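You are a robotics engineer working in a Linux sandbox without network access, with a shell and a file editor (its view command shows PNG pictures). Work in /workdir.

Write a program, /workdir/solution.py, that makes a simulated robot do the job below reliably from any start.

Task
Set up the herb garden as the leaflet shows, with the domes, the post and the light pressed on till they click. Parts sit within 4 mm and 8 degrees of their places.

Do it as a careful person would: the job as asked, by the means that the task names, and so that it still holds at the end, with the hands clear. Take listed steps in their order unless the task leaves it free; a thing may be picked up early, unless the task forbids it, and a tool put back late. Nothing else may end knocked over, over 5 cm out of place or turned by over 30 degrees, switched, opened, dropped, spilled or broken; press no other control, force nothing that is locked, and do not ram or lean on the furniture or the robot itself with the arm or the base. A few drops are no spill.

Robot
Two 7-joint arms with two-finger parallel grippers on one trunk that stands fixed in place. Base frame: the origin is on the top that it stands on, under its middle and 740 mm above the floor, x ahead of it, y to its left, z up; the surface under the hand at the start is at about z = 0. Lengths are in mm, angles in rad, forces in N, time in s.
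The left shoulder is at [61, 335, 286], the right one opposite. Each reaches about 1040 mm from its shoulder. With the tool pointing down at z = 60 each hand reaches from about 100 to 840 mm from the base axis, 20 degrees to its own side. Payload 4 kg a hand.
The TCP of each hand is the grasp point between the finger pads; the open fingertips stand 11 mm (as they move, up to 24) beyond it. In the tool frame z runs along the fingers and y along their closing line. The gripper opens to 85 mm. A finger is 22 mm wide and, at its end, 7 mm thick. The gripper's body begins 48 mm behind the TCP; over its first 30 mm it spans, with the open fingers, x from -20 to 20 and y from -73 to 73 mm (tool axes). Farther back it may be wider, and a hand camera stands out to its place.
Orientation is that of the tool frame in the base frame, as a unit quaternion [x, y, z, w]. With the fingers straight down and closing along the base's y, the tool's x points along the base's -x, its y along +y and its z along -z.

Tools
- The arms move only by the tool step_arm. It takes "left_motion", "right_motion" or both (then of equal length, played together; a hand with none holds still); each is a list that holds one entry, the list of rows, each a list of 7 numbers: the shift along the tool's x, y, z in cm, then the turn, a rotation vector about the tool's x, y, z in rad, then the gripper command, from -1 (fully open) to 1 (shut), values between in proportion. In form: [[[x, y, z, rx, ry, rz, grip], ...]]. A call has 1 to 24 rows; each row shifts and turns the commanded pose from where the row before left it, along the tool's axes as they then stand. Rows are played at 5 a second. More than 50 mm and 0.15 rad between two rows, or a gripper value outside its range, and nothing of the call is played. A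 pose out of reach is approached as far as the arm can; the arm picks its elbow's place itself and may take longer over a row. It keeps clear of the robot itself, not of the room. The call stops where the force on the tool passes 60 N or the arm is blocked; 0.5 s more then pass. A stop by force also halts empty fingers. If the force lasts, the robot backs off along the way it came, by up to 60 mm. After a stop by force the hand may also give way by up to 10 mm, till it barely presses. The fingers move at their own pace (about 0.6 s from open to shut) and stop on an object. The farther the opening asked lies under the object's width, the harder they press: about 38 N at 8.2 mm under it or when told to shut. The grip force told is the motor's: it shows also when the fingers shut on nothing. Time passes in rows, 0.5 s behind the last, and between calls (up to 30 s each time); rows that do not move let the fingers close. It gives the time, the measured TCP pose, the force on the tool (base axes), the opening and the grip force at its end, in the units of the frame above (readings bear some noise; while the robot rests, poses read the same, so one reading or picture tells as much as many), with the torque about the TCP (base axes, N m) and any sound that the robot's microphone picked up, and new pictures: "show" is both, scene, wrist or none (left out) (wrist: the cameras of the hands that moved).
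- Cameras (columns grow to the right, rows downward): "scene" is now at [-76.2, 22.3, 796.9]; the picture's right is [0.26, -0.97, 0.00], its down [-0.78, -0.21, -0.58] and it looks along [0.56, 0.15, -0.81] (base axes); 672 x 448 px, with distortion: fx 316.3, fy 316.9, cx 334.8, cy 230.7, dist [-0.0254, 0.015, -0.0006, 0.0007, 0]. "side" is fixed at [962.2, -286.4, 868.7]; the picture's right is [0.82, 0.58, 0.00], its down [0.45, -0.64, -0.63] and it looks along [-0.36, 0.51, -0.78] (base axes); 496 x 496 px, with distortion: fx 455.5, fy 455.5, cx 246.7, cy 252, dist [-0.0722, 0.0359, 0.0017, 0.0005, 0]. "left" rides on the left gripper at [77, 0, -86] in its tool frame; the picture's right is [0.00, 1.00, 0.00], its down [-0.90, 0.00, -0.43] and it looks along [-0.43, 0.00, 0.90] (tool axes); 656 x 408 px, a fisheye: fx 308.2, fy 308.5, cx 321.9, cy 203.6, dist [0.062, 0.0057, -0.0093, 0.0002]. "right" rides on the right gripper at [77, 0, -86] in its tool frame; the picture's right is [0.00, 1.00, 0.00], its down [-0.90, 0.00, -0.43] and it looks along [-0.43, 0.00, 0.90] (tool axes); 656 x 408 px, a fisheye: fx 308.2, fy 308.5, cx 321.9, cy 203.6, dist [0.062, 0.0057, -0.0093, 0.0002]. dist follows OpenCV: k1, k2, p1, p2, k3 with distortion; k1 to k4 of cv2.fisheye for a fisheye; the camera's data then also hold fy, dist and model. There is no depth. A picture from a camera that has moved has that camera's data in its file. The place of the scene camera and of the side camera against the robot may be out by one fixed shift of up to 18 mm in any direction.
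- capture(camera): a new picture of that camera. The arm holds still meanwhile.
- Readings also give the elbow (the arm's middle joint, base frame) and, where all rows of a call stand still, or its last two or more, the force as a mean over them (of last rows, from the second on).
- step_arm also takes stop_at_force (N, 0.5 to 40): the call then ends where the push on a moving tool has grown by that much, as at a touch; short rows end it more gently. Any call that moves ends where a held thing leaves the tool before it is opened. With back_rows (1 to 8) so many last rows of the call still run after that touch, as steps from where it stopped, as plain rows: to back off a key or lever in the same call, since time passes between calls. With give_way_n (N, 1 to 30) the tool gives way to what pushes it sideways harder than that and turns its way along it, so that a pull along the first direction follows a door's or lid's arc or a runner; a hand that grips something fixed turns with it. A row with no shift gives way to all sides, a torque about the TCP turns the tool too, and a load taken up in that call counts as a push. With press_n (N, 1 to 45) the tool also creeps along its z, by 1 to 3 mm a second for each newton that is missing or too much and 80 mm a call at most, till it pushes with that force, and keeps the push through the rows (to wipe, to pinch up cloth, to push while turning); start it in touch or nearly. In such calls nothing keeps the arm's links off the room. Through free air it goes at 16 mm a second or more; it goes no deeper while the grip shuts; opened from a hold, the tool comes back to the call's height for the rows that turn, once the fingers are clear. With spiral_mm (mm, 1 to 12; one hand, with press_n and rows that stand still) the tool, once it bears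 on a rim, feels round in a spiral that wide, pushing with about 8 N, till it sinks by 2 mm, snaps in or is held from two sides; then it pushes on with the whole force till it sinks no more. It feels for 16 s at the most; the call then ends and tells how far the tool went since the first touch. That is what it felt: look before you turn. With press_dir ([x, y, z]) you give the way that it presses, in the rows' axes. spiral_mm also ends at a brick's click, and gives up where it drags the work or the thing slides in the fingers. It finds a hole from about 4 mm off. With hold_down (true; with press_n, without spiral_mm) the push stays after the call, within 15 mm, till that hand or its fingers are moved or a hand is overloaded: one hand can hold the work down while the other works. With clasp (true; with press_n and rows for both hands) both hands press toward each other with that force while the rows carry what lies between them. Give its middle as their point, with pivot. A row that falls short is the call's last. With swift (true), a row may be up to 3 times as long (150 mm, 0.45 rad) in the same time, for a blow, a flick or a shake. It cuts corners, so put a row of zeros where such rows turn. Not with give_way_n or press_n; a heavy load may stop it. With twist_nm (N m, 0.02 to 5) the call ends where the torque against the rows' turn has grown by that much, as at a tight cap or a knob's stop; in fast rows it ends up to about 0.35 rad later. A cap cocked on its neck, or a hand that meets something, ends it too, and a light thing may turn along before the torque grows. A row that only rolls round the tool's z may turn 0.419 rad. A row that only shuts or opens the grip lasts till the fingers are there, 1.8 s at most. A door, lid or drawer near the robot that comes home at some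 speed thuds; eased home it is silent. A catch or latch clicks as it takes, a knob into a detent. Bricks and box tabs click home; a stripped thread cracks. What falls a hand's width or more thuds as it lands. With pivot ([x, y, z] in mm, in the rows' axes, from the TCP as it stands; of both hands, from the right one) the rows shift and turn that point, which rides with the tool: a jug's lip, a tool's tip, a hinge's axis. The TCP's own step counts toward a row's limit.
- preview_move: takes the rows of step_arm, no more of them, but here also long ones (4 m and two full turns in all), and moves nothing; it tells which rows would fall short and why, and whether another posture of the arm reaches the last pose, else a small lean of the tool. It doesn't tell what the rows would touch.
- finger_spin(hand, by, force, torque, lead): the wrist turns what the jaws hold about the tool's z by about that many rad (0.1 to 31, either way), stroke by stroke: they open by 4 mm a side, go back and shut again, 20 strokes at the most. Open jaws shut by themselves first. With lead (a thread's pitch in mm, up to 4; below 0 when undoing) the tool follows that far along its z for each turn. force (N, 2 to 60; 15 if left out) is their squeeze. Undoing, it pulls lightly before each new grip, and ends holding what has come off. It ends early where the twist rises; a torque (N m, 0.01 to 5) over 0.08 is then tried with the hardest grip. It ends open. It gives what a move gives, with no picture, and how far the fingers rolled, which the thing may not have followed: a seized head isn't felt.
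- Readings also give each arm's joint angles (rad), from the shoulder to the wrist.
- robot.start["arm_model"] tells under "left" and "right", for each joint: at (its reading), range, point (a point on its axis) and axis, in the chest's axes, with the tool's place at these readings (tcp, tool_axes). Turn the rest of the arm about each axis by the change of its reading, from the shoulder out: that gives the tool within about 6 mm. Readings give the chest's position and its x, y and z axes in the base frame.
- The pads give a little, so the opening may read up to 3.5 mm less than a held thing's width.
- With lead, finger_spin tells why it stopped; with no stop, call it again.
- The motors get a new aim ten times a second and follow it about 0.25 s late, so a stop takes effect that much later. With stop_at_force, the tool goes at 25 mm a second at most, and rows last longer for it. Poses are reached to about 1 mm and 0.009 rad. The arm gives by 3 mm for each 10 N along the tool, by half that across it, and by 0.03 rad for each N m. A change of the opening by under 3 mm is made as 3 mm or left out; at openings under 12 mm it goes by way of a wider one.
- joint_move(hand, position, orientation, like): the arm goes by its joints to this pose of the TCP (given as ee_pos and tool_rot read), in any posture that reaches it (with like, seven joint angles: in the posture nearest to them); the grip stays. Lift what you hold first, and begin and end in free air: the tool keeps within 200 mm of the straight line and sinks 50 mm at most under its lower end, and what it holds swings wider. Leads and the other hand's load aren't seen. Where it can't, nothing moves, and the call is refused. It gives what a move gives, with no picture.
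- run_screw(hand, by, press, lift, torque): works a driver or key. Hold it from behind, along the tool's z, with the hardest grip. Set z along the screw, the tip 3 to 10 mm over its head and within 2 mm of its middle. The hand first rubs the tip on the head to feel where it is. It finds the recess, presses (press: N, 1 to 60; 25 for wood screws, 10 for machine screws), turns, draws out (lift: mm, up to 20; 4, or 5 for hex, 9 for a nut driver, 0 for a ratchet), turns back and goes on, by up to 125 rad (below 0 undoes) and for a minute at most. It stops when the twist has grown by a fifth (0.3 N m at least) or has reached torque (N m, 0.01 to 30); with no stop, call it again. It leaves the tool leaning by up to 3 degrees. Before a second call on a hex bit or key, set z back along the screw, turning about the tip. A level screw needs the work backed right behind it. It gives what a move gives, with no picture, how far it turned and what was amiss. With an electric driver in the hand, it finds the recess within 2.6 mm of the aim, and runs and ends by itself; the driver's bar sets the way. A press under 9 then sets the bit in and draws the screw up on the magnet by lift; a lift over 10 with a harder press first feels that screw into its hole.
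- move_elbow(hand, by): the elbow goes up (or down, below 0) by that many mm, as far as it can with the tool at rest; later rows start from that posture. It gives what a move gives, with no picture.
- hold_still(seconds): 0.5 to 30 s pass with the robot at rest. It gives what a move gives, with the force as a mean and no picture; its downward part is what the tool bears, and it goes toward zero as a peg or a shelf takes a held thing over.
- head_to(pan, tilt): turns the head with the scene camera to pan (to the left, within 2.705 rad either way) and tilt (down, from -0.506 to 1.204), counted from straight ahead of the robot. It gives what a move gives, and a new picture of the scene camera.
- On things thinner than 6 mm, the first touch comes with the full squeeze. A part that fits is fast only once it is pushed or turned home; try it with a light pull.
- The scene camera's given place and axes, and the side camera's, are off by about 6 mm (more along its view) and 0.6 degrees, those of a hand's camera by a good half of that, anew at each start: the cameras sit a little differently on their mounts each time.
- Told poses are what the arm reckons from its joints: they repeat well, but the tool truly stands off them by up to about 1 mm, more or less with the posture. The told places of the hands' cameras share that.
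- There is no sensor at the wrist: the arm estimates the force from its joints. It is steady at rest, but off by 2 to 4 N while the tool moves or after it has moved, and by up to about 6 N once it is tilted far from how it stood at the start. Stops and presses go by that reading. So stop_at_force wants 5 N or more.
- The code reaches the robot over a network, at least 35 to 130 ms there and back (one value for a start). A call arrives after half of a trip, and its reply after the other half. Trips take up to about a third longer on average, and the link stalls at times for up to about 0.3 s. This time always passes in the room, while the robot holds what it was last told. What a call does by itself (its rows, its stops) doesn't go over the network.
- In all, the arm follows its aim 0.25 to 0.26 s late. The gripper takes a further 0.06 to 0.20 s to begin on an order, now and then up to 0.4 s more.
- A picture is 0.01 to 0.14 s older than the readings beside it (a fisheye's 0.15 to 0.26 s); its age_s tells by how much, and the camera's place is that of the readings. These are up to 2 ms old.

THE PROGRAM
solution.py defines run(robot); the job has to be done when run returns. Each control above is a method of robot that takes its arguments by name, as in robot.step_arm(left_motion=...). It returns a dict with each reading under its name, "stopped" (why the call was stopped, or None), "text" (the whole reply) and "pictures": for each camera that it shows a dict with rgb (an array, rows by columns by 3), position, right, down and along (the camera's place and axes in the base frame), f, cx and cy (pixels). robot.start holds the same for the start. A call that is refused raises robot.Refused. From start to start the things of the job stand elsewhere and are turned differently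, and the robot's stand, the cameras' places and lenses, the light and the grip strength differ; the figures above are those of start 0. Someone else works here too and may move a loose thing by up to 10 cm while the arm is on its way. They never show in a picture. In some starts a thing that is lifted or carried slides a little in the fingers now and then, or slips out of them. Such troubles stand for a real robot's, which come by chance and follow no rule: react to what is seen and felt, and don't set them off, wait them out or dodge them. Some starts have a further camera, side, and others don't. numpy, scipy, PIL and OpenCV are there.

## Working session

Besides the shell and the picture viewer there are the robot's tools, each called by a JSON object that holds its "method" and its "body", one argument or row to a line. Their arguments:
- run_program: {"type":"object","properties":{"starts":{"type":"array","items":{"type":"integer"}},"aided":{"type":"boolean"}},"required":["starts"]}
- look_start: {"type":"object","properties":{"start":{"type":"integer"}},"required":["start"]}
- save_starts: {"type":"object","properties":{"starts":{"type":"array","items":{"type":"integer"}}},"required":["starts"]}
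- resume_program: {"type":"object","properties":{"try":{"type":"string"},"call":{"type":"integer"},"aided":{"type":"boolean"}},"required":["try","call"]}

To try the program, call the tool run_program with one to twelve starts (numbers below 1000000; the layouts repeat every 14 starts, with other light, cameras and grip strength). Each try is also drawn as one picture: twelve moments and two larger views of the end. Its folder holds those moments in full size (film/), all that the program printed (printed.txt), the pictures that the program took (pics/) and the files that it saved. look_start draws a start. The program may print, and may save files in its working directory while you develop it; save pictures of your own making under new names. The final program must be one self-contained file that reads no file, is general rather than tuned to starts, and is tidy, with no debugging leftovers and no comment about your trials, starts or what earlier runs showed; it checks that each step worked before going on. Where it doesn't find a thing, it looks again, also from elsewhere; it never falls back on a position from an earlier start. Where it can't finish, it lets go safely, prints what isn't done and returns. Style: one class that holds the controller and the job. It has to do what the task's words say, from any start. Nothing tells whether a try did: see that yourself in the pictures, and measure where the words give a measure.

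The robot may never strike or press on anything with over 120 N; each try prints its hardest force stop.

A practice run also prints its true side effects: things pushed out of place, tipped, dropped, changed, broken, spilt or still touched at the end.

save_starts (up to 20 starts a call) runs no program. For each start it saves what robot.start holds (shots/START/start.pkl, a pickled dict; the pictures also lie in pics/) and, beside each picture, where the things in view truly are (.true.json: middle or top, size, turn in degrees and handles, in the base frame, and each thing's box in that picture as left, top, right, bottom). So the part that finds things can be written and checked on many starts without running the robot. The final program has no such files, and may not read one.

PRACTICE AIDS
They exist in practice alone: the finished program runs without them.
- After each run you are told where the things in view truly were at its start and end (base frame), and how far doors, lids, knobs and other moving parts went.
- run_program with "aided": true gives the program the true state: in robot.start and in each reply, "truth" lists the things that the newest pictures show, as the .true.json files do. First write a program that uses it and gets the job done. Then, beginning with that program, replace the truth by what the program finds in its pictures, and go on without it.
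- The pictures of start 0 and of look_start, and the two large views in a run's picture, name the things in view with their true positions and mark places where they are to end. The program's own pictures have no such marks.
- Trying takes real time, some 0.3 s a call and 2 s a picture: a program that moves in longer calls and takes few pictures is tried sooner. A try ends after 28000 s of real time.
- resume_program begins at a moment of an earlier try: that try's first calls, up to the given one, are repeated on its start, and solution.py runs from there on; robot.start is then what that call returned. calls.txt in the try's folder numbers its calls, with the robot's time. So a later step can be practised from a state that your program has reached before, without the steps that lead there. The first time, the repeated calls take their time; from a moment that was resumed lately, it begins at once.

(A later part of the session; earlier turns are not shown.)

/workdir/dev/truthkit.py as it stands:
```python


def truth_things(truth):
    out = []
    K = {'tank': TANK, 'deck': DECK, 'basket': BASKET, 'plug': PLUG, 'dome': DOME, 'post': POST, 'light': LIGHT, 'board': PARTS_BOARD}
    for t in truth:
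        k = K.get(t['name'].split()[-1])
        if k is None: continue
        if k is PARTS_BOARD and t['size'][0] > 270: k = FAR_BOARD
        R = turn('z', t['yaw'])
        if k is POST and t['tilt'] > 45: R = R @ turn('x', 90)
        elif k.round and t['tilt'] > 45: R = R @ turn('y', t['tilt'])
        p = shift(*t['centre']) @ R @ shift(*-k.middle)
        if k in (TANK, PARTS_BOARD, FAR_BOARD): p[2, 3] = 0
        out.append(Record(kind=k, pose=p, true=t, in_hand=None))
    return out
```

```bash
cd /workdir && cat dev/src/e_plan.py dev/src/f_job.py
```

```text
    # ------------------------------------------------------------ choosing grips

    def usable_grips(self, part):
        """The grips of a kind of part whose open fingers come in without touching the part itself."""
        if part.name not in self.grip_lists:
            itself = [Record(kind=part, pose=np.eye(4))]
            wide = np.array([grip.wide for grip in part.grips])
            tools = np.array([grip.tool for grip in part.grips])
            gap = np.zeros(len(tools))
            for opening in np.unique(wide):
                chosen, points = wide == opening, self.hand_points(opening)
                gap[chosen] = np.min([self.gaps(tools[chosen] @ shift(z=-back), points, itself, 3.0)
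                                      for back in (0, 15, 35)], 0)
            self.grip_lists[part.name] = [grip for grip, room in zip(part.grips, gap) if room > 1.0]
        return self.grip_lists[part.name]

    def reach_cost(self, tools, lift):
        """What it costs the arm to come to the tool poses along the fingers and from above."""
        joints, miss = self.solve(tools)
        cost = self.strain(joints, miss)
        alive = np.isfinite(cost)
        for other in (tools @ shift(z=-APPROACH), shift(z=lift) @ tools):
            if alive.any():
                cost[alive] = np.maximum(cost[alive], self.strain(*self.solve(other[alive], joints[alive])))
        return cost, joints

    def rate(self, thing, tools, grips, lift, releasing=False):
        """What it costs to have the hand on the thing at the tool poses; infinite where it can't be."""
        openings = np.array([min(grip.width + 12, grip.wide) if releasing else grip.wide for grip in grips])
        sizes = np.c_[openings, [grip.width for grip in grips]]
        _, first, same = np.unique(np.c_[np.round(tools[:, :3].reshape(-1, 12), 2) + 0.0, sizes], axis=0,
                                   return_index=True, return_inverse=True)
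        tools, sizes = tools[first], sizes[first]
        cost, joints = self.reach_cost(tools, lift)
        things = self.obstacles(thing)
        for opening, width in np.unique(sizes, axis=0):
            alive = np.flatnonzero(np.isfinite(cost) & (sizes == [opening, width]).all(1))
            wide, shut = self.hand_points(opening), self.hand_points(width)
            for points, way, least in ((wide, lambda at: at, 0.7), (shut, lambda at: at, 0.7),
                                       (wide, lambda at: shift(z=8) @ at, 2.0),
                                       (wide, lambda at: at @ shift(z=-25), 2.0),
                                       (wide, lambda at: at @ shift(z=-APPROACH), 4.0),
                                       (shut, lambda at: shift(z=lift / 2) @ at, 2.0),
                                       (shut, lambda at: shift(z=lift) @ at, 4.0)):
                if len(alive):
                    room = self.room(way(tools[alive]), points, things)
                    cost[alive] += np.where(room < least, np.inf, (least > 1) * 0.7 * np.maximum(9 - room, 0))
                    alive = alive[room >= least]
        alive = np.isfinite(cost)
        if alive.any():
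            cost[alive] += np.where(self.arm_room(joints[alive], things[:-1]) < 8, np.inf, 0)
        return cost[same.ravel()]

    def release_height(self, grip, pose, floor):
        """How far above the pose a thing must be let go for the fingers to stay over the floor."""
        lowest = apply(pose @ grip.hold, skin(finger_solids(grip.width)[::3], 3.0))[..., 2].min(-1)
        return np.maximum(floor + 2 - lowest, 0)

    def fitting_costs(self, thing, grips, seats):
        """For each grip, the cost of fitting the thing with it and the best of the seat's equal poses."""
        floor = seats[0][2, 3] + thing.kind.ledge
        tools = np.concatenate([shift(z=self.release_height(grip, seats[0], floor)) @ seats @ grip.hold
                                for grip in grips])
        cost = self.rate(thing, tools, [grip for grip in grips for _ in seats], thing.kind.lead, True)
        cost = cost.reshape(len(grips), -1) + 0.5 * np.abs(self.elbow_up(tools)[:, 6]).reshape(len(grips), -1)
        return cost.min(1), cost.argmin(1)

    def picking_costs(self, thing, pose, grips):
        tools = pose @ np.array([grip.tool for grip in grips])
        return (self.rate(thing, tools, grips, LIFT) + [grip.cost for grip in grips]
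                + 0.5 * np.abs(self.elbow_up(tools)[:, 6]) + lean(tools @ turn("x", 180)) / 25)

    def plan(self, thing, seats):
        """A grip, and either the seat that it leads to or a spot where the thing can be gripped anew."""
        grips = self.usable_grips(thing.kind)
        costs = self.picking_costs(thing, thing.pose, grips)
        takes = [(cost, grip) for cost, grip in zip(costs, grips) if np.isfinite(cost)]
        if not takes:
            raise Setback("no grip reaches the " + thing.kind.name)
        direct = [(cost, grip) for cost, grip in takes if grip.fits]
        if direct:
            fitting, which = self.fitting_costs(thing, [grip for _, grip in direct], seats)
            total = fitting + [cost for cost, _ in direct]
            best = total.argmin()
            if np.isfinite(total[best]):
                return Record(grip=direct[best][1], seat=which[best], spot=None, cost=total[best])
        takes.sort(key=lambda take: take[0])
        return self.plan_spot(thing, seats, takes[:6])

    def plan_spot(self, thing, seats, takes):
        """The best spot to stand the thing on with one of the grips, so that another one can fit it."""
        finishing = [grip for grip in self.usable_grips(thing.kind) if grip.fits]
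        fitting, _ = self.fitting_costs(thing, finishing, seats)
        finishing = [finishing[i] for i in np.argsort(fitting)[:6] if np.isfinite(fitting[i])]
        if not finishing:
            raise Setback("no grip reaches the seat of the " + thing.kind.name)
        spots, spot_costs = self.free_spots(thing)
        pairs = [(spot, take) for take in range(len(takes)) for spot in range(len(spots))]
        tools = np.concatenate([spots @ grip.hold for _, grip in takes])
        joints = self.elbow_up(tools)
        rough = (self.strain(joints, apart(self.forward(joints)[0], tools)[0] / 10) + np.abs(joints[:, 6])
                 + np.concatenate([spot_costs + cost for cost, _ in takes]))
        order = np.argsort(rough)[:np.isfinite(rough).sum()]
        for first in range(0, min(len(order), 1500), 100):
            batch = order[first:first + 100]
            cost = rough[batch] + self.rate(thing, tools[batch], [takes[pairs[i][1]][1] for i in batch], LIFT, True)
            for index in np.argsort(cost)[:min(np.isfinite(cost).sum(), 12)]:
                spot, take = pairs[batch[index]]
                if self.picking_costs(thing, spots[spot], finishing).min() < 14:
                    return Record(grip=takes[take][1], seat=None, spot=spots[spot], cost=cost[index])
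        raise Setback("no spot to set the " + thing.kind.name + " down")

    def free_spots(self, thing):
        """Upright poses on bare table or board with room around them, and a cost for each."""
        x, y, heading = (grid.ravel() for grid in np.meshgrid(np.arange(200, 900, 25), np.arange(-120, 340, 25),
                                                              np.arange(0, 360, 20)))
        spots = shift(x, y, 0) @ turn("z", heading)
        foot = thinned(thing.kind.skin[thing.kind.skin[:, 2] < 1], 20.0)
        rim = np.vstack([foot + 10 * unit(foot - foot.mean(0)), foot])
        height = self.bare_height(apply(spots, rim))
        level = height[:, np.abs(rim[:, 0]) < 50].min(1) >= height.max(1)
        spots = shift(z=height[level].max(1)) @ spots[level]
        room = self.gaps(shift(z=40) @ spots, thinned(thing.kind.skin, 15.0), self.obstacles(thing), 40.0)
        room = np.minimum(room, 4 * self.gaps(shift(z=9) @ spots, rim, self.obstacles(thing), 10.0))
        way = sum(np.linalg.norm(spots[:, :2, 3] - other.pose[:2, 3], axis=1) for other in (thing, self.tank))
        return spots[room > 20], (way / 100 + (40 - room) / 4)[room > 20]

    # ------------------------------------------------------------ handling

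    def rise(self):
        """Backs the hand out along its fingers and lifts it clear of the table."""
        if self.held is None and self.tool()[2, 3] < 150:
            self.line(self.tool() @ shift(z=-30), 10.0)
        lowest = self.hand_points(85.0)
        if self.held:
            lowest = np.vstack([lowest, apply(self.held.in_hand, self.held.kind.corners)])
        self.line(shift(z=max(145 - apply(self.tool(), lowest)[:, 2].min(), 30)) @ self.tool(), 15.0)

    def holding(self):
        return self.width() > max(self.grip.shut + 0.8, 2.0) and abs(self.width() - self.grip.width) < 9

    def fetch(self, thing, grip):
        """Picks a thing up, looking at it once more on the way."""
        self.opening = grip.wide
        self.travel(thing.pose @ grip.tool @ shift(z=-APPROACH))
        view, before = self.look(), thing.pose
        self.check(view, thing)
        if not self.follow(thing, [view], (4, 4, 0.3, 0.3, 0.3, 0.01 if thing.kind.round and lean(before) < 5 else 4)):
            self.lose(thing)
            raise Setback("moved: " + thing.kind.name)
        if apart(before, thing.pose)[0] > 4:
            raise Setback("shifted: " + thing.kind.name)
        goal = thing.pose @ grip.tool
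        self.grip = grip
        try:
            self.settle(goal @ shift(z=-25))
            self.settle(goal)
            self.set_jaws(grip.shut)
            if not self.holding():
                raise Setback("the fingers missed the " + thing.kind.name)
        except Setback:
            self.set_jaws(grip.wide)
            self.lose(thing)
            raise
        self.held = thing
        thing.in_hand = shift(*(inverse(self.tool()) @ goal)[:3, 3] * [1, 0, 1]) @ inverse(grip.hold)
        self.expect_free(self.line(shift(z=LIFT) @ goal, 12.0))
        self.fit_in_hand(self.look())

    def hover(self, pose_of, lead):
        """Brings the held thing over a pose and looks; returns the tool pose that puts it there."""
        thing = self.held
        self.travel(shift(z=lead) @ pose_of() @ inverse(thing.in_hand))
        view = self.look()
        if not self.holding():
            raise Setback("the " + thing.kind.name + " slipped out")
        self.fit_in_hand(view)
        self.check(view)
        return view

    def let_go(self):
        thing, grip = self.held, self.grip
        thing.pose = self.tool() @ thing.in_hand
        self.set_jaws(min(grip.width + 12, grip.wide))
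        self.held = None
        self.expect_free(self.line(self.tool() @ shift(z=-APPROACH), 12.0))

    def set_down(self, spot):
        """Stands the held thing on a spot."""
        thing = self.held
        self.hover(lambda: spot, LIFT)
        goal = spot @ inverse(thing.in_hand)
        self.settle(shift(z=8) @ goal)
        self.line(shift(z=-4) @ goal, 3.0, stop_at_force=6)
        self.let_go()
        thing.pose = shift(*thing.pose[:2, 3], spot[2, 3]) @ turn("z", heading_of(thing.pose))
        if not self.follow(thing, [self.look()], (3, 3, 0.3, 0.3, 0.3, 3)):
            self.lose(thing)
            raise Setback("the " + thing.kind.name + " didn't stay")

    def press(self, force, rows, **options):
        """Pushes straight down; returns whether something clicked."""
        self.heard = ""
        self.play([self.tool()] * rows, press_n=force, press_dir=(-self.tool()[2, :3]).tolist(), **options)
        return "snap" in self.heard or "click" in self.heard

    def insert(self, seat, index):
        """Puts the held thing into its seat, presses it home and lets go."""
        thing, part = self.held, self.held.kind
        view = self.hover(lambda: self.seat_poses(seat)[index], part.lead)
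        if part is POST:
            self.follow(self.tank, [view], (1, 1, 0.05, 0.03, 0.03, 0.4))
        pose = self.seat_poses(seat)[index]
        goal = pose @ inverse(thing.in_hand)
        tip = apply(thing.in_hand, [[0, SOCKET_Y * (part is LIGHT), 0]])[0]
        drop = float(self.release_height(Record(hold=inverse(thing.in_hand), width=self.grip.width), pose,
                                         pose[2, 3] + part.ledge))

        def height():
            return (apply(self.tool(), [tip]) - apply(goal, [tip]))[0, 2]

        self.settle(shift(z=part.entry + 6) @ goal, tip)
        self.line(shift(z=(drop or -3) - height()) @ self.tool(), 4.0, stop_at_force=7)
        if part.push:
            if height() > 3:
                self.press(10, 8)
            if height() > 0.55 * part.entry + 1:
                thing.clicked = self.press(12, 2, spiral_mm=4)
            for force in (part.push, min(part.push + 10, 45)) if part.button and height() < 0.55 * part.entry + 1 else ():
                thing.clicked = thing.clicked or self.press(force, 6)
            self.press(3, 4)
        if not self.holding():
            raise Setback("the " + part.name + " slipped out")
        if height() > drop + max(0.55 * part.entry + 1, 4) and not thing.clicked:
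            self.line(shift(z=part.lead) @ goal, 10.0)
            raise Setback("the " + part.name + " doesn't go in")
        landed = shift(z=-height()) @ self.tool() @ thing.in_hand
        self.let_go()
        thing.pose = landed if part is POST else pose
        view = self.look()
        self.check(view, thing)
        if not self.follow(thing, [view], (2, 2, 1.0, 1.5, 1.5, 2)) or not self.take_seat(thing):
            self.lose(thing)
            raise Setback("the " + part.name + " isn't seen in its seat")

    def press_from_above(self, thing):
        """Presses a part that is in its seat with the shut fingers till it clicks."""
        top = apply(thing.pose, [thing.kind.button])[0]
        heading, tilt = (grid.ravel() for grid in np.meshgrid(np.arange(0, 360, 15), [0, 10, 20]))
        tools = pointing(*top, heading, tilt) @ shift(z=-fingertip(0.0) - 1)
        cost = self.rate(thing, tools, [Record(width=0.0, wide=0.0)] * len(tools), LIFT) + tilt
        if not np.isfinite(cost).any():
            raise Setback("the " + thing.kind.name + " can't be pressed")
        self.opening = 0.0
        self.travel(shift(z=LIFT) @ tools[cost.argmin()])
        self.settle(shift(z=10) @ tools[cost.argmin()])
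        self.line(shift(z=-4) @ tools[cost.argmin()], 3.0, stop_at_force=6)
        thing.clicked = self.press(min(thing.kind.push + 8, 45), 8)
        self.press(3, 4)
        home = apply(self.tool(), [[0, 0, fingertip(0.0)]])[0, 2] < top[2] + 1.5
        self.line(shift(z=LIFT) @ self.tool(), 12.0)
        thing.clicked = thing.clicked or home

    # ------------------------------------------------------------ the job

    def list_seats(self):
        """The places of the parts in the leaflet's order, each given on the part that carries it."""
        def seat(part, carrier, *offset):
            return Record(kind=part, carrier=carrier, offset=shift(*offset), thing=None)

        tank = Record(thing=self.tank)
        deck, post = seat(DECK, tank, 0, 0, 72), seat(POST, tank, 0, SOCKET_Y, 50)
        baskets = [seat(BASKET, deck, x, 0, -29) for x in HOLES]
        return ([deck] + baskets + [seat(PLUG, basket, 0, 0, 3) for basket in baskets]
                + [seat(DOME, basket, 0, 0, 43) for basket in baskets] + [post, seat(LIGHT, post, 0, -SOCKET_Y, 182)])

    def seat_poses(self, seat):
        """All the poses that a part may have in a seat."""
        carrier = seat.carrier.thing.pose if seat.carrier.thing else self.seat_poses(seat.carrier)[0]
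        turns = AROUND if seat.kind.round else (0, 180) if seat.kind is DECK else (0,)
        return carrier @ seat.offset @ turn("z", np.array(turns))

    def take_seat(self, thing):
        """Counts a thing as fitted if it is in a free seat."""
        for seat in self.seats:
            if seat.kind is thing.kind and seat.thing is None and seat.carrier.thing:
                poses = self.seat_poses(seat)
                pose = poses[apart(poses, thing.pose)[1].argmin()]
                error = inverse(pose) @ thing.pose
                if np.linalg.norm(error[:2, 3]) < 3.5 and abs(error[2, 3]) < 3.5 and lean(error) < 7 and (
                        thing.kind.round or abs(heading_of(error)) < 6):
                    if thing.kind is not POST:
                        thing.pose = shift(*thing.pose[:2, 3], pose[2, 3]) @ turn("z", heading_of(thing.pose))
                    seat.thing, thing.seated = thing, True
                    return True
        return False

    def choose(self, part, seats):
        """The loose thing of a kind to take next, with its plan; the awkward ones go first."""
        plans, trouble = [], None
        for thing in sorted(self.of_kind(part), key=lambda thing: -lean(thing.pose)):
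            if not thing.seated:
                try:
                    plans.append((thing, self.plan(thing, seats)))
                except Setback as setback:
                    trouble = setback
                if plans and plans[-1][1].spot is None:
                    return plans[-1]
        if not plans:
            raise trouble
        return plans[0]

    def deliver(self, free, plan=None):
        """Takes the held thing to one of the free seats, or else to a spot where it can be gripped anew."""
        thing = self.held
        grip = Record(**{**vars(self.grip), "hold": inverse(thing.in_hand)})
        poses = np.concatenate([self.seat_poses(seat) for seat in free])
        if grip.fits and free[0].carrier.thing and (plan is None or plan.spot is None):
            cost, which = self.fitting_costs(thing, [grip], poses)
            if np.isfinite(cost[0]):
                number, index = divmod(which[0], len(poses) // len(free))
                return self.insert(free[number], index)
        self.set_down(self.plan_spot(thing, poses, [(0.0, grip)]).spot)

    def advance(self):
        """Does the next piece of the job; returns False once there is none."""
        if any(thing.pose is None for thing in self.things):
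            self.search()
        for thing in self.things:
            if not thing.seated and thing is not self.held:
                self.take_seat(thing)
            if thing.seated and thing is not self.tank and thing.kind.button and not thing.clicked:
                self.press_from_above(thing)
                return True
        part = self.held.kind if self.held else next((seat.kind for seat in self.seats if seat.thing is None), None)
        if part is None:
            return False
        if self.held is None and part is BASKET and not self.light_in_reach:
            part = LIGHT
        free = [seat for seat in self.seats if seat.kind is part and seat.thing is None]
        plan = None
        if self.held is None:
            thing, plan = self.choose(part, np.concatenate([self.seat_poses(seat) for seat in free]))
            if part is LIGHT and plan.spot is None and not free[0].carrier.thing:
                self.light_in_reach = True
                return True
            if part is LIGHT and plan.spot is None:
                self.measure_post()
            self.fetch(thing, plan.grip)
        self.deliver(free, plan)
        return True

    def measure_post(self):
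        """Finds where the top of the fitted post is, which the light will hide."""
        post = self.of_kind(POST)[0]
        views = self.look_from(self.vantages(apply(post.pose, [POST.button])[0] - [0, 0, 25], 3, 110.0))
        if not self.follow_garden(views):
            self.lose(self.tank)
            raise Setback("moved: tank")
        self.fit([post], views, [(0.5, 0.5, 0.5, 0.7, 0.7, 1.5)], (4, 2.5, 1.5, 1.5), [post.pose @ shift(z=15)])

    def recover(self):
        """Gets the hand clear after a setback, and gives up for lost what is no longer in it."""
        self.reply = self.robot.hold_still(seconds=1.0)
        if self.held and not self.holding():
            self.held.pose = self.tool() @ self.held.in_hand
            self.lose(self.held)
            self.held = None
            self.set_jaws(self.grip.wide)
        self.rise()

    def run(self):
        try:
            self.park_right_hand()
            self.survey()
            for _ in range(60):
                try:
                    if not self.advance():
                        break
                except (Setback, self.robot.Refused) as setback:
                    print("Setback:", setback)
                    self.recover()
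        except Stuck as stuck:
            print("Stopping:", stuck)
        self.finish()

    def finish(self):
        self.rise()
        undone = [seat.kind.name for seat in self.seats
                  if seat.thing is None or seat.kind.button and not seat.thing.clicked]
        print("Not done: " + ", ".join(undone) if undone else "The herb garden is set up.")


def run(robot):
    HerbGarden(robot).run()
```

```bash
cd /workdir && cat dev/dbg.py dev/kit.py dev/mk.sh; ls runs/016_start8 | head -80; cat runs/016_start8/log.txt | head -150
```

```text
import pickle, time, traceback
np.set_printoptions(precision=1, suppress=True, linewidth=220)


class Dbg(HerbGarden):
    n = 0
    truth = []
    off = np.zeros(3)

    def say(self, *a):
        print('%6.1f' % self.reply['time_s'], *a)

    def state(self):
        return dict(things=[dict(name=t.kind.name, pose=t.pose, last=t.last, in_hand=t.in_hand, seated=t.seated, clicked=t.clicked) for t in self.things],
                    held=self.things.index(self.held) if self.held else None, mount=self.mount, gain=self.gain, table=self.table, reply={k: v for k, v in self.reply.items() if k != 'pictures'},
                    seats=[self.things.index(s.thing) if s.thing else None for s in self.seats], grip=self.grip and vars(self.grip), opening=self.opening)

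    def look(self):
        self.reply = self.robot.hold_still(seconds=0.5)
        if self.held:
            self.held.pose = self.tool() @ self.held.in_hand
        r = self.robot.capture(camera='left')
        self.truth = r.get('truth', [])
        pickle.dump(dict(pictures=r['pictures'], truth=self.truth, tool=self.tool(), w=self.width(), state=self.state()), open('v%03d.pkl' % self.n, 'wb'))
        v = self.make_view(r['pictures']['left'], self.tool(), self.width()); v.n = self.n; self.n += 1
        return v

    def cmp(self, t):
        if t.pose is None: return 'lost'
        c = apply(t.pose, [t.kind.middle])[0]
        s = '%s at %s tilt %.1f yaw %.1f' % (t.kind.name, c, lean(t.pose), heading_of(t.pose))
        m = [u for u in self.truth if u['name'].split()[-1] == t.kind.name.split()[-1]]
        if m:
            u = min(m, key=lambda u: np.linalg.norm(c - u['centre']))
            s += ' | err %s true tilt %d yaw %d' % (c - u['centre'] - self.off, u['tilt'], u['yaw'])
        return s

    def survey(self):
        t0 = time.time(); super().survey(); self.say('survey %.0fs' % (time.time() - t0), 'mount', self.mount[:3, 3], np.degrees(rotvec(self.mount)))
        self.truth = self.robot.start.get('truth', [])
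        m = [u for u in self.truth if 'tank' in u['name']]
        if m: self.off = apply(self.tank.pose, [TANK.middle])[0] - m[0]['centre']
        for t in self.things: self.say('  ', self.cmp(t))

    def find_missing(self, views):
        miss = [t for t in self.things if t.pose is None]; r = super().find_missing(views)
        self.say('find_missing', len(views), 'views up to v%d' % views[-1].n, r, [self.cmp(t) for t in miss] if len(miss) < 15 else [t.kind.name for t in miss if t.pose is None]); return r

    def follow(self, thing, views, *a):
        b = thing.pose; a0 = self.agreement(thing, views); r = super().follow(thing, views, *a); d = apart(b, thing.pose)
        if not r or d[0] > 1.5 or not thing.seated: self.say('  follow v%d' % views[-1].n, r, 'agree %.2f->%.2f/%.0f moved %.1f %.1f' % (a0[0], *self.agreement(thing, views), *d), self.cmp(thing))
        return r

    def fit_in_hand(self, view):
        b = self.held.in_hand; r = super().fit_in_hand(view); m = self.held.in_hand @ inverse(b)
        self.say('  in hand v%d agree %.2f/%.0f w %.1f' % (view.n, r, self.agreement(self.held, [view])[1], self.width()), m[:3, 3], np.degrees(rotvec(m)), self.cmp(self.held)); return r

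    def fetch(self, thing, grip):
        T = thing.pose @ grip.tool
        self.say('FETCH', self.cmp(thing), 'grip at', grip.hold[:3, 3], 'lean %.0f head %.0f' % (180 - lean(T), heading_of(T)), 'w', grip.width); super().fetch(thing, grip)

    def set_down(self, spot):
        self.say('SETDOWN', spot[:3, 3], '%.0f' % heading_of(spot)); super().set_down(spot)

    def insert(self, seat, index):
        T = self.seat_poses(seat)[index] @ inverse(self.held.in_hand)
        self.say('INSERT', seat.kind.name, self.seats.index(seat), 'lean %.0f head %.0f' % (180 - lean(T), heading_of(T))); self.target = (seat, index)
        try: super().insert(seat, index)
        finally: self.target = None
    target = None

    def play(self, poses, hand='left', **o):
        r = super().play(poses, hand, **o)
        if 'press_n' in o or r or self.held and 'stop_at_force' in o:
            e = ''
            if self.target and self.held:
                tip = [[0, SOCKET_Y * (self.held.kind is LIGHT), 0]]; P = self.seat_poses(self.target[0])[self.target[1]]
                e = 'off %s' % (apply(self.tool() @ self.held.in_hand, tip) - apply(P, tip))[0]
            self.say('    ', {k: v for k, v in o.items() if k != 'press_dir'}, e or self.tool()[:3, 3], 'F', self.force(), 'w', self.width(), self.heard, (r or '')[:150], ' '.join(l for l in self.reply['text'].splitlines() if 'spiral' in l or 'felt' in l)[:250])
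        return r

    def press_from_above(self, thing):
        self.say('PRESS', self.cmp(thing)); super().press_from_above(thing); self.say('   clicked', thing.clicked)

    def measure_post(self):
        p = self.of_kind(POST)[0]; b = apply(p.pose, [POST.button])[0]; super().measure_post(); self.say('post top', b, '->', apply(p.pose, [POST.button])[0], self.cmp(p))

    def choose(self, part, seats):
        t0 = time.time(); pickle.dump(self.state(), open('plan%03d.pkl' % self.n, 'wb')); r = super().choose(part, seats); self.say('choose %.1fs cost %.1f' % (time.time() - t0, r[1].cost), 'spot' if r[1].spot is not None else ''); return r

    fails = 0
    def recover(self):
        self.fails += 1
        if self.fails > MAXFAIL: raise Stuck('debug limit')
        super().recover()


MAXFAIL = 5


def run(robot):
    import sys
    pickle.dump({k: v for k, v in robot.start.items() if k != 'pictures'}, open('start.pkl', 'wb'))
    out = sys.stdout; sys.stdout = log = open('log.txt', 'w'); t0 = time.time()
    try: g = Dbg(robot); g.run()
    except Exception: traceback.print_exc(file=log)
    finally: sys.stdout = out; log.close()
    L = open('log.txt').read().splitlines()
    print('\n'.join([l[:110] for l in L[:-1] if l.startswith(('Setback', 'Stopping'))][:8] + L[-1:]), '| sim %.0f real %.0f' % (g.reply['time_s'], time.time() - t0))
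import time,pickle,sys,json,glob,os
_P=sorted(glob.glob('/workdir/dev/src/*.py'))
_src=''.join(open(f).read() for f in _P)+open('/workdir/dev/truthkit.py').read()
open('/tmp/_all.py','w').write(_src); exec(compile(_src,'/tmp/_all.py','exec'))
np.set_printoptions(precision=2,suppress=True,linewidth=170)
def loadrun(d,names):
    st=pickle.load(open(d+'/start.pkl','rb')) if os.path.exists(d+'/start.pkl') else pickle.load(open('/workdir/shots/3/start.pkl','rb'))
    g=HerbGarden(Record(start=st)); g.views=[]; recs=[]
    for n in names:
        r=pickle.load(open(f'{d}/{n}.pkl','rb')); p=r['pictures']['left']
        if 'tool' in r: tool=r['tool']
        else:
            tool=np.eye(4); tool[:3,3]=r['pose'][0]; tool[:3,:3]=r['pose'][1]
        g.views.append(g.make_view(p,tool,r.get('w',85))); recs.append(r)
    return g,recs
def bgr(view): return (255*(np.clip(view.image[:,:,::-1]/255,0,1))**0.75).astype(np.uint8).copy()
STARTS=[28,29,30,31,32,33,34,35,39,40,41]
def survey(s,names=None,mount=True):
    d=f'/workdir/runs/015_start{s}'
    g,recs=loadrun(d,names or [f's{i}' for i in range(13)])
    if mount:
        m=np.load(d+'/mount.npy'); g.mount=m if m.shape==(4,4) else motion(m[:3],np.radians(m[3:])); g.calibrated=True
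    g.balance(g.views)
    for v in g.views: g.develop(v)
    seen=[]
    for r in [pickle.load(open(d+'/start.pkl','rb'))]+recs:
        for t in r['truth']:
            if not any(u['name']==t['name'] and np.linalg.norm(np.subtract(u['centre'],t['centre']))<15 for u in seen): seen.append(t)
    g.truth=truth_things(seen)
    return g

LAB={'wood':(90,160,210),'green':(40,140,40),'brown':(0,0,230),'blue':(255,160,0),'white':(255,255,255),'black':(120,0,120)}
def labels(v): return (sum(v.shares[k][...,None]*np.array(c) for k,c in LAB.items())*(.3+.7*v.clear[...,None])).astype(np.uint8)
def tile(ims,cols,out='/tmp/m.png'):
    ims=list(ims); H=max(i.shape[0] for i in ims); W=max(i.shape[1] for i in ims)
    ims=[np.pad(i,((0,H-i.shape[0]),(0,W-i.shape[1]),(0,0))) for i in ims]
    while len(ims)%cols: ims.append(np.zeros_like(ims[0]))
    cv2.imwrite(out,np.vstack([np.hstack(ims[i:i+cols]) for i in range(0,len(ims),cols)]))
def overlay(g,v,things,scale=1,crop=None,reach=2.5,found=True):
    im=bgr(v); o=np.zeros(2)
    if crop is not None:
        P=np.vstack([project(v,apply(t.pose,t.kind.corners)) for t in crop]); lo=np.clip(P.min(0)-12,0,[640,390]).astype(int); hi=np.clip(P.max(0)+12,lo+8,[656,408]).astype(int)
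        im=im[lo[1]:hi[1],lo[0]:hi[0]]; o=lo
        if scale>20: scale=scale/max(im.shape[:2])
    im=cv2.resize(im,None,fx=scale,fy=scale,interpolation=cv2.INTER_CUBIC)
    for t in things:
        f=g.match_edges(v,t,reach)
        if not f: continue
        px=project(v,f.points); n=unit(project(v,f.points+.1*unit(f.pull))-px)
        for p,nn,of,st,ol in zip(px,n,f.offset,f.strength,f.outline):
            q=lambda p: tuple(np.round(((p-o+.5)*scale-.5)*16).astype(int))
            cv2.circle(im,q(p),16,(0,0,255) if ol else (255,0,255),-1,cv2.LINE_AA,4)
            if found and st>.15: cv2.line(im,q(p),q(p+of*nn),(0,255,255),1,cv2.LINE_AA,4)
    return im
def twist(m): return np.r_[m[:3,3],np.degrees(rotvec(m))]
def yaw(p): return np.degrees(np.arctan2(p[1,0],p[0,0]))
def centre(t): return apply(t.pose,[t.kind.middle])[0]
#!/bin/bash
cd /workdir; if [ "$1" = final ]; then cat dev/src/*.py > solution.py; else cat dev/src/*.py dev/dbg.py $@ > solution.py; fi; python -c "import solution"
calls.txt
film
film.png
log.txt
pics
plan012.pkl
plan016.pkl
plan020.pkl
plan024.pkl
plan028.pkl
plan032.pkl
plan036.pkl
plan041.pkl
plan045.pkl
printed.txt
solution.py
start.pkl
v000.pkl
v001.pkl
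v002.pkl
v003.pkl
v004.pkl
v005.pkl
v006.pkl
v007.pkl
v008.pkl
v009.pkl
v010.pkl
v011.pkl
v012.pkl
v013.pkl
v014.pkl
v015.pkl
v016.pkl
v017.pkl
v018.pkl
v019.pkl
v020.pkl
v021.pkl
v022.pkl
v023.pkl
v024.pkl
v025.pkl
v026.pkl
v027.pkl
v028.pkl
v029.pkl
v030.pkl
v031.pkl
v032.pkl
v033.pkl
v034.pkl
v035.pkl
v036.pkl
v037.pkl
v038.pkl
v039.pkl
v040.pkl
v041.pkl
v042.pkl
v043.pkl
v044.pkl
v045.pkl
v046.pkl
v047.pkl
v048.pkl
v049.pkl
v050.pkl
v051.pkl
v052.pkl
v053.pkl
v054.pkl
v055.pkl
v056.pkl
v057.pkl
v058.pkl
v059.pkl
v060.pkl
v061.pkl
v062.pkl
  63.5 find_missing 12 views up to v11 True []
  63.5 survey 51s mount [ 1.9 -2.  -8.1] [ 0.1  0.2 -0. ]
  63.5    tank at [555.3 176.9  39. ] tilt 0.0 yaw -82.9 | err [0. 0. 0.] true tilt 0 yaw -83
  63.5    parts board at [272.5 202.6  13. ] tilt 0.0 yaw 179.9 | err [0.2 0.8 1. ] true tilt 0 yaw -180
  63.5    far board at [890.9 216.3   4.7] tilt 0.0 yaw -0.7 | err [618.6  14.4  -7.3] true tilt 0 yaw -180
  63.5    deck at [819.  217.1  21.5] tilt 0.0 yaw 89.2 | err [ 0.7 -0.8 -0.6] true tilt 0 yaw -91
  63.5    post at [168.6 202.   24. ] tilt 89.9 yaw 0.0 | err [ 0.3  0.1 -0.1] true tilt 90 yaw 0
  63.5    light at [1025.   221.6   21. ] tilt 0.0 yaw -164.9 | err [ 0.7 -0.2 -0. ] true tilt 0 yaw -165
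  63.5    basket at [366.5 202.5  36. ] tilt 0.0 yaw 96.2 | err [ 0.2  0.7 -0. ] true tilt 0 yaw -180
  63.5    plug at [324.6 120.2  38. ] tilt 0.0 yaw -50.4 | err [ 0.3  0.4 -0. ] true tilt 0 yaw 179
  63.5    dome at [226.  111.8  24.5] tilt 0.0 yaw 160.0 | err [-0.3 -0.  -0.5] true tilt 0 yaw -180
  63.5    basket at [391.4 104.4  36. ] tilt 0.0 yaw 5.4 | err [ 0.1  0.5 -0. ] true tilt 0 yaw -120
  63.5    plug at [184.9 364.5  28. ] tilt 0.0 yaw 101.4 | err [ 0.6  0.7 -0. ] true tilt 0 yaw -5
  63.5    dome at [226.2 202.1  24.5] tilt 0.0 yaw 160.0 | err [-0.1  0.2 -0.5] true tilt 0 yaw -180
  63.5    basket at [349.7 302.7  36. ] tilt 0.0 yaw 106.0 | err [ 0.4  0.8 -0. ] true tilt 0 yaw 71
  63.5    plug at [294.8 202.1  38. ] tilt 0.0 yaw -71.5 | err [ 0.5  0.2 -0. ] true tilt 0 yaw -180
  63.5    dome at [245.5 329.2  24.5] tilt 0.0 yaw 160.0 | err [ 0.2  0.4 -0.5] true tilt 0 yaw 20
  63.5 choose 0.1s cost 2.4 
  63.5 FETCH deck at [819.  217.1  21.5] tilt 0.0 yaw 89.2 | err [ 0.7 -0.8 -0.6] true tilt 0 yaw -91 grip at [43.   6.9 39.1] lean 16 head -1 w 5.0
  97.8   follow v12 True agree 0.76->0.78/124 moved 0.5 0.2 deck at [819.4 217.3  21.8] tilt 0.1 yaw 89.3 | err [ 1.1 -0.6 -0.2] true tilt 0 yaw -91
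 109.9   in hand v13 agree 0.87/120 w 4.8 [-0.4 -0.  -0.8] [0.3 0.2 0.1] deck at [818.9 217.8  67.8] tilt 0.3 yaw 89.1 | err [ 0.6 -1.1  0.8] true tilt 0 yaw -91
 109.9 INSERT deck 0 lean 16 head 7
 114.5   in hand v14 agree 0.85/120 w 4.8 [-0.2 -0.1 -0.3] [0.2 0.1 0. ] deck at [539.7 174.2 117.5] tilt 0.5 yaw 97.3 | err [ 0.5 -0.6  0.5] true tilt 0 yaw -83
 119.7      {'stop_at_force': 7} off [-0.2  0.5  1. ] F [-0.8 -0.3  1.2] w 5.2  stopped in row 4 (left hand): the force on the tool changed by as much as was asked; the commanded pose now lies on the row's line, as far along as th 
 121.1      {'press_n': 3} off [-0.2  0.5  1. ] F [-1.2 -0.4  1. ] w 4.8   
 124.9   follow v15 True agree 0.79->0.84/122 moved 1.0 0.3 deck at [539.5 174.4  83.6] tilt 0.3 yaw 97.4 | err [ 0.2 -0.4 -0.4] true tilt 0 yaw -83
 124.9 choose 1.5s cost 16.0 spot
 124.9 FETCH light at [1025.   221.6   21. ] tilt 0.0 yaw -164.9 | err [ 0.7 -0.2 -0. ] true tilt 0 yaw -165 grip at [83.3 -0.  25.4] lean 40 head 15 w 54.0
 130.8   follow v16 True agree 0.87->0.92/109 moved 0.9 0.1 light at [1024.8  220.8   21.2] tilt 0.1 yaw -165.0 | err [ 0.5 -1.1  0.1] true tilt 0 yaw -165
 142.1   in hand v17 agree 0.90/96 w 52.1 [ 0.6 -0.2 -0.1] [-0.6 -0.7 -0.2] light at [1025.   220.3   65.3] tilt 1.4 yaw -165.4 | err [ 0.7 -1.5  0.3] true tilt 1 yaw -165
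 142.1 SETDOWN [825. 305.  10.] -120
 147.9   in hand v18 agree 0.88/97 w 52.1 [ 1.4 -0.4  0.4] [ 0.5 -0.1  0.1] light at [851.3 290.9  65.5] tilt 0.3 yaw -119.8 | err [ 1.  -0.9  0.4] true tilt 1 yaw -120
 151.4      {'stop_at_force': 6} [784.1 230.6  35.2] F [-0.9  0.3  1.2] w 52.1  stopped in row 4 (left hand): the force on the tool changed by as much as was asked; the commanded pose now lies on the row's line, as far along as th 
 155.5   follow v19 True agree 0.78->0.90/110 moved 1.2 0.3 light at [851.7 288.6  21.2] tilt 0.1 yaw -120.6 | err [ 1.4 -1.3  0.1] true tilt 0 yaw -121
 155.5 choose 0.2s cost 4.5 
 155.5 choose 2.4s cost 1.0 
 155.5 FETCH basket at [366.5 202.5  36. ] tilt 0.0 yaw 96.2 | err [ 0.2  0.7 -0. ] true tilt 0 yaw -180 grip at [ 0.  -0.  67.1] lean 0 head -24 w 43.5
 163.4   follow v20 True agree 0.80->0.81/60 moved 0.7 0.0 basket at [367.  202.   36.1] tilt 0.0 yaw 96.2 | err [0.7 0.1 0. ] true tilt 0 yaw -180
 171.6   in hand v21 agree 0.76/50 w 42.0 [-0.1  0.3 -0.3] [-1.2  0.2 -0. ] basket at [366.5 201.6  81.4] tilt 1.1 yaw 96.2 | err [ 1.2 -0.2  0.4] true tilt 0 yaw -180
 171.6 INSERT basket 1 lean 1 head -53
 176.4   in hand v22 agree 0.76/51 w 42.0 [ 0.3  0.2 -0.2] [-0.8  0.2  0. ] basket at [550.7  88.1 129.1] tilt 1.1 yaw 67.4 | err [ 0.4 -0.8  1.1] true tilt 1 yaw 152
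 183.4      {'stop_at_force': 7} off [1.  0.1 1.4] F [-1.8 -0.3  1.5] w 42.0  stopped in row 12 (left hand): the force on the tool changed by as much as was asked; the commanded pose now lies on the row's line, as far along as t 
 188.0   follow v23 True agree 0.78->0.82/58 moved 0.9 0.2 basket at [551.1  90.1  69.7] tilt 0.2 yaw 67.2 | err [0.8 0.3 0.7] true tilt 0 yaw 151
 188.0 choose 1.8s cost 1.5 
 188.0 FETCH basket at [349.7 302.7  36. ] tilt 0.0 yaw 106.0 | err [ 0.4  0.8 -0. ] true tilt 0 yaw 71 grip at [-0.8 -3.1 66.8] lean 10 head 1 w 43.5
 193.3   follow v24 True agree 0.75->0.79/63 moved 0.9 0.0 basket at [349.8 301.8  36. ] tilt 0.0 yaw 106.0 | err [ 0.5 -0.  -0. ] true tilt 0 yaw 71
 204.1   in hand v25 agree 0.74/55 w 42.8 [ 0.1  0.  -0.5] [-0.1  0.1 -0. ] basket at [349.9 302.2  80.5] tilt 0.3 yaw 106.2 | err [0.6 0.4 0.5] true tilt 0 yaw 71
 204.1 INSERT basket 2 lean 10 head -53
 209.1   in hand v26 agree 0.73/55 w 42.8 [-0.2  0.2 -0.5] [-1.4  0.9  0.1] basket at [539.  173.1 129.6] tilt 1.8 yaw 52.4 | err [ 0.7 -0.7  0.6] true tilt 1 yaw 17
 216.8      {'stop_at_force': 7} off [ 0.3 -0.3  1.9] F [-1.2 -0.2  2.3] w 42.8  stopped in row 12 (left hand): the force on the tool changed by as much as was asked; the commanded pose now lies on the row's line, as far along as t 
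 220.8   follow v27 True agree 0.75->0.81/56 moved 0.5 0.4 basket at [539.  174.9  69.2] tilt 0.4 yaw 52.2 | err [-0.3  1.   0.1] true tilt 0 yaw 17
 220.8 choose 1.4s cost 0.4 
 220.8 FETCH basket at [391.4 104.4  36. ] tilt 0.0 yaw 5.4 | err [ 0.1  0.5 -0. ] true tilt 0 yaw -120 grip at [ 0.   0.  67.1] lean 0 head -40 w 43.5
 225.3   follow v28 True agree 0.85->0.87/69 moved 1.5 0.2 deck at [539.9 176.   83.5] tilt 0.0 yaw 97.0 | err [ 0.6  1.1 -0.5] true tilt 0 yaw -83
 225.3   follow v28 True agree 0.80->0.82/60 moved 0.4 0.0 basket at [391.6 104.   36. ] tilt 0.0 yaw 5.4 | err [0.3 0.1 0. ] true tilt 0 yaw -120
 232.7   in hand v29 agree 0.75/51 w 42.4 [ 0.1  0.2 -0.6] [-1.4  0.5  0. ] basket at [390.6 102.8  80.4] tilt 1.5 yaw 5.4 | err [ 0.3 -0.1  0.4] true tilt 0 yaw -119
 232.7 INSERT basket 3 lean 2 head -53
 237.2   in hand v30 agree 0.65/52 w 42.4 [0.3 0.2 0.2] [-0.2  0.4  0. ] basket at [529.8 259.3 130.5] tilt 0.6 yaw -8.2 | err [ 0.5 -0.6  0.5] true tilt 2 yaw -133
 237.2   follow v30 True agree 0.82->0.94/67 moved 1.6 0.4 deck at [539.4 174.5  83.5] tilt 0.0 yaw 97.4 | err [ 0.1 -0.4 -0.5] true tilt 0 yaw -83
 243.9      {'stop_at_force': 7} off [ 0.2 -0.9 -0. ] F [-1.5 -1.   7.8] w 42.0   
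 249.2   follow v31 True agree 0.80->0.82/58 moved 0.5 0.3 basket at [528.  259.6  69.3] tilt 0.3 yaw -7.7 | err [0.7 0.7 0.3] true tilt 0 yaw -132
 249.2 choose 0.9s cost 6.4 
 249.2 FETCH plug at [184.9 364.5  28. ] tilt 0.0 yaw 101.4 | err [ 0.6  0.7 -0. ] true tilt 0 yaw -5 grip at [ -0.  -13.6  60.4] lean 50 head 11 w 29.0
 254.3   follow v32 True agree 0.80->0.87/33 moved 1.6 0.0 plug at [183.7 363.6  28.1] tilt 0.0 yaw 101.4 | err [-0.6 -0.3  0.1] true tilt 0 yaw -5
 262.1   in hand v33 agree 0.90/27 w 29.2 [-0.3 -0.  -0.2] [ 0.3  0.4 -0.2] plug at [183.9 364.1  72.9] tilt 0.5 yaw 101.2 | err [-0.4 -0.7  0.8] true tilt 0 yaw -6
 262.1 INSERT plug 6 lean 50 head -128
 269.6   in hand v34 agree 0.82/23 w 29.2 [ 0.1  0.2 -0. ] [-1.4  1.   0.8] plug at [526.8 260.2 143.8] tilt 1.8 yaw -37.0 | err [3.5 2.4 0.8] true tilt 0 yaw -145
 269.6   follow v34 True agree 0.77->0.95/68 moved 3.1 0.0 deck at [541.8 176.7  83.5] tilt 0.0 yaw 97.4 | err [ 2.5  1.8 -0.5] true tilt 0 yaw -83
 273.6      {'stop_at_force': 7} off [-0.2 -0.2 15. ] F [-0.8  0.8  2.1] w 29.2   
 277.7   follow v35 True agree 0.79->0.82/11 moved 0.6 0.1 plug at [530.  261.2  73.7] tilt 0.1 yaw -37.6 | err [ 2.7  2.3 -0.4] true tilt 0 yaw -154
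 277.7 choose 2.4s cost 0.1 
 277.7 FETCH plug at [324.6 120.2  38. ] tilt 0.0 yaw -50.4 | err [ 0.3  0.4 -0. ] true tilt 0 yaw 179 grip at [-0.   0.  66.8] lean 0 head -35 w 29.0
 285.2   follow v36 True agree 0.85->0.85/36 moved 2.7 1.5 deck at [539.9 175.8  83.5] tilt 0.0 yaw 95.8 | err [ 0.6  0.9 -0.5] true tilt 0 yaw -83
 285.2   follow v36 True agree 0.85->0.84/26 moved 0.3 0.0 plug at [324.8 120.   38. ] tilt 0.0 yaw -50.4 | err [ 0.5  0.2 -0. ] true tilt 0 yaw 179
Setback: the fingers missed the plug
 319.1 find_missing 4 views up to v40 True ['plug at [341.6 212.9  23.3] tilt 81.5 yaw -11.0 | err [ 1.3 -0.   0.3] true tilt 82 yaw 171']
 319.1 choose 2.2s cost 2.5 
 319.1 FETCH plug at [294.8 202.1  38. ] tilt 0.0 yaw -71.5 | err [ 0.5  0.2 -0. ] true tilt 0 yaw -180 grip at [ 4.3  4.3 65.7] lean 20 head -27 w 29.0
 327.3   follow v41 True agree 0.84->0.85/25 moved 0.4 0.0 plug at [294.4 202.1  38. ] tilt 0.0 yaw -71.5 | err [ 0.1  0.2 -0. ] true tilt 0 yaw -180
 339.4   in hand v42 agree 0.83/26 w 28.3 [-0.1  0.1 -0.1] [-0.9  0.1  0.2] plug at [292.9 202.4  83.2] tilt 0.9 yaw -71.3 | err [-0.4  0.5  0.2] true tilt 1 yaw 180
 339.4 INSERT plug 5 lean 20 head -24
 344.6   in hand v43 agree 0.87/27 w 28.3 [ 0.2  0.1 -0. ] [-0.3  0.2  0. ] plug at [540.1 174.6 144.3] tilt 0.3 yaw -69.3 | err [-0.2 -0.3  0.2] true tilt 0 yaw -179
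 344.6   follow v43 True agree 0.67->0.88/104 moved 1.8 1.5 deck at [539.5 174.1  83.5] tilt 0.0 yaw 97.3 | err [ 0.2 -0.8 -0.5] true tilt 0 yaw -83
 348.6      {'stop_at_force': 7} off [-0.8 -0.  12.5] F [-0.5 -1.   2.3] w 28.3   
 352.5   follow v44 True agree 0.89->0.90/13 moved 0.1 0.1 plug at [538.9 174.2  74.1] tilt 0.1 yaw -67.7 | err [-0.4  0.4  0. ] true tilt 0 yaw -177
 352.5 choose 0.3s cost 13.1 
 352.5 FETCH plug at [341.6 212.9  23.3] tilt 81.5 yaw -11.0 | err [ 1.3 -0.   0.3] true tilt 82 yaw 171 grip at [ 4.5 16.9 52.1] lean 15 head 76 w 29.0
 358.7   follow v45 True agree 0.45->0.67/43 moved 2.2 1.5 deck at [541.1 174.1  83.5] tilt 0.0 yaw 98.7 | err [ 1.8 -0.8 -0.5] true tilt 0 yaw -83
 358.7   follow v45 True agree 0.90->0.93/32 moved 0.8 0.1 plug at [341.6 212.1  23.3] tilt 81.5 yaw -11.1 | err [ 1.3 -0.8  0.3] true tilt 82 yaw 171
 367.6   in hand v46 agree 0.85/27 w 29.2 [ 0.8 -0.1  0.3] [ 0.5 -0.1 -0.3] plug at [340.7 212.9  68.1] tilt 81.7 yaw -10.8 | err [ 1.4 -1.   0.1] true tilt 82 yaw 169
 367.6 INSERT plug 4 lean 80 head -173
 377.2   in hand v47 agree 0.77/27 w 29.2 [-0.7  0.2  0. ] [-0.9 -0.3  1. ] plug at [555.1  90.4 144.7] tilt 1.2 yaw 114.7 | err [ 2.8 -0.5  1.7] true tilt 2 yaw -59
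 377.2   follow v47 True agree 0.66->0.70/34 moved 3.9 1.7 deck at [544.1 171.6  83.6] tilt 0.0 yaw 100.4 | err [ 4.8 -3.3 -0.5] true tilt 0 yaw -83
 381.2      {'stop_at_force': 7} off [-1.5  0.9 14.9] F [-3.   3.9  3.6] w 29.2   
 385.1   follow v48 True agree 0.43->0.74/73 moved 13.7 3.3 deck at [531.2 176.   83.6] tilt 0.0 yaw 97.1 | err [-8.1  1.2 -0.5] true tilt 0 yaw -83
 385.1   follow v48 True agree 0.37->0.37/6 moved 0.0 0.0 plug at [560.2  87.4  74.1] tilt 0.0 yaw 115.4 | err [ 9.9 -1.5  0. ] true tilt 0 yaw -70
Setback: the plug isn't seen in its seat
 400.1 find_missing 4 views up to v52 False ['lost']
 464.5 find_missing 16 views up to v64 False ['lost']
 490.7 find_missing 22 views up to v70 False ['lost']
 535.4 find_missing 28 views up to v76 False ['lost']
 569.7 find_missing 34 views up to v82 False ['lost']
 618.5 find_missing 40 views up to v88 False ['lost']
Stopping: not found: plug
Not done: plug, dome, dome, dome, post, light
```

```bash
cd /workdir && awk '$0 ~ /./' runs/016_start8/calls.txt | sed -n '1,5p'; grep -n -E " (28[0-9]|29[0-9]|30[0-5])\.[0-9]" runs/016_start8/calls.txt | cut -c1-220 | head -40; cat runs/016_start8/printed.txt | tail -30; ls runs/016_start8/film
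```

```text
1 1.4 s step_arm
2 3.4 s step_arm
3 8.4 s step_arm
4 13.4 s step_arm
5 14.5 s hold_still
177:177 284.1 s step_arm
178:178 285.2 s hold_still
179:179 285.3 s capture
180:180 287.3 s step_arm
181:181 288.1 s step_arm
182:182 289.7 s step_arm
183:183 290.5 s step_arm
184:184 291.3 s step_arm
185:185 292.1 s step_arm
186:186 293.5 s step_arm
187:187 294.9 s step_arm
188:188 296.4 s hold_still
189:189 297.6 s step_arm
190:190 299.0 s step_arm
191:191 301.1 s step_arm
192:192 302.2 s hold_still
193:193 302.3 s capture
Setback: the fingers missed the plug
Setback: the plug isn't seen in its seat
Stopping: not found: plug
Not done: plug, dome, dome, dome, post, light | sim 629 real 328
00_0s.png
01_29s.png
02_55s.png
03_107s.png
04_137s.png
05_175s.png
06_220s.png
07_274s.png
08_344s.png
09_429s.png
10_528s.png
11_629s.png
```

```bash
cd /workdir && cat > solution.py <<'E'
def run(robot):
    s = robot.start
    print(s['left_ee_pos'], s['left_contact_force'], s['left_gripper_width'], s['stopped'])
    r = robot.capture(camera='left')
    print([(t['centre'], t['tilt']) for t in r['truth'] if 'plug' in t['name']])
E
```

```text
(no output)
```

{"method": "resume_program", "body": {
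  "try": "016_start8",
  "call": 182,
  "aided": true
}}

```text
start 8: the program ran to its end; ended at 290 s after 1 calls; force stops 0; side effects: none; picture: runs/017_start8/film.png
truly, at the start (base frame, mm): herb garden tank middle [558.0, 177.0, 39.0], turned -83.0 degrees; grow deck middle [821.0, 218.0, 22.0], turned -91.0 degrees; grow basket middle [352.0, 302.0, 36.0], turned 71.0 degrees; peat plug middle [187.0, 364.0, 28.0], turned -5.0 degrees; grow basket middle [369.0, 202.0, 36.0], turned -180.0 degrees; peat plug middle [297.0, 202.0, 38.0], turned -180.0 degrees; grow basket middle [394.0, 104.0, 36.0], turned -120.0 degrees; peat plug middle [327.0, 120.0, 38.0], turned 179.0 degrees; grow dome middle [248.0, 329.0, 25.0], turned 20.0 degrees; grow dome middle [229.0, 202.0, 25.0], turned -180.0 degrees; grow dome middle [229.0, 112.0, 25.0], turned -180.0 degrees; lamp post middle [171.0, 202.0, 24.0], turned 0.0 degrees; grow light middle [1027.0, 222.0, 21.0], turned -165.0 degrees; herb garden leaflet middle [586.0, -89.0, 133.0], turned -178.0 degrees; herb garden parts board middle [275.0, 202.0, 12.0], turned -180.0 degrees
truly, at the end (base frame, mm): herb garden tank middle [558.0, 177.0, 39.0], turned -83.0 degrees; grow deck middle [542.0, 175.0, 84.0], turned -83.0 degrees; grow basket middle [542.0, 174.0, 69.0], turned 17.0 degrees; peat plug middle [530.0, 259.0, 74.0], turned -154.0 degrees; grow basket middle [553.0, 90.0, 69.0], turned 151.0 degrees; peat plug middle [297.0, 202.0, 38.0], turned -180.0 degrees; grow basket middle [531.0, 259.0, 69.0], turned -131.0 degrees; peat plug middle [343.0, 213.0, 23.0], turned 171.0 degrees; grow dome middle [248.0, 329.0, 25.0], turned 20.0 degrees; grow dome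 middle [229.0, 202.0, 25.0], turned -180.0 degrees; grow dome middle [229.0, 112.0, 25.0], turned -180.0 degrees; lamp post middle [171.0, 202.0, 24.0], turned 0.0 degrees; grow light middle [853.0, 290.0, 21.0], turned -121.0 degrees; herb garden parts board middle [275.0, 202.0, 12.0], turned -180.0 degrees; herb garden leaflet middle [586.0, -89.0, 133.0], turned -178.0 degrees
[325.3, 119.9, 76.1] [-0.8, -0.7, 2.6] 48.7 None
[([530.0, 259.0, 74.0], 0), ([297.0, 202.0, 38.0], 0), ([343.0, 213.0, 23.0], 82)]
```

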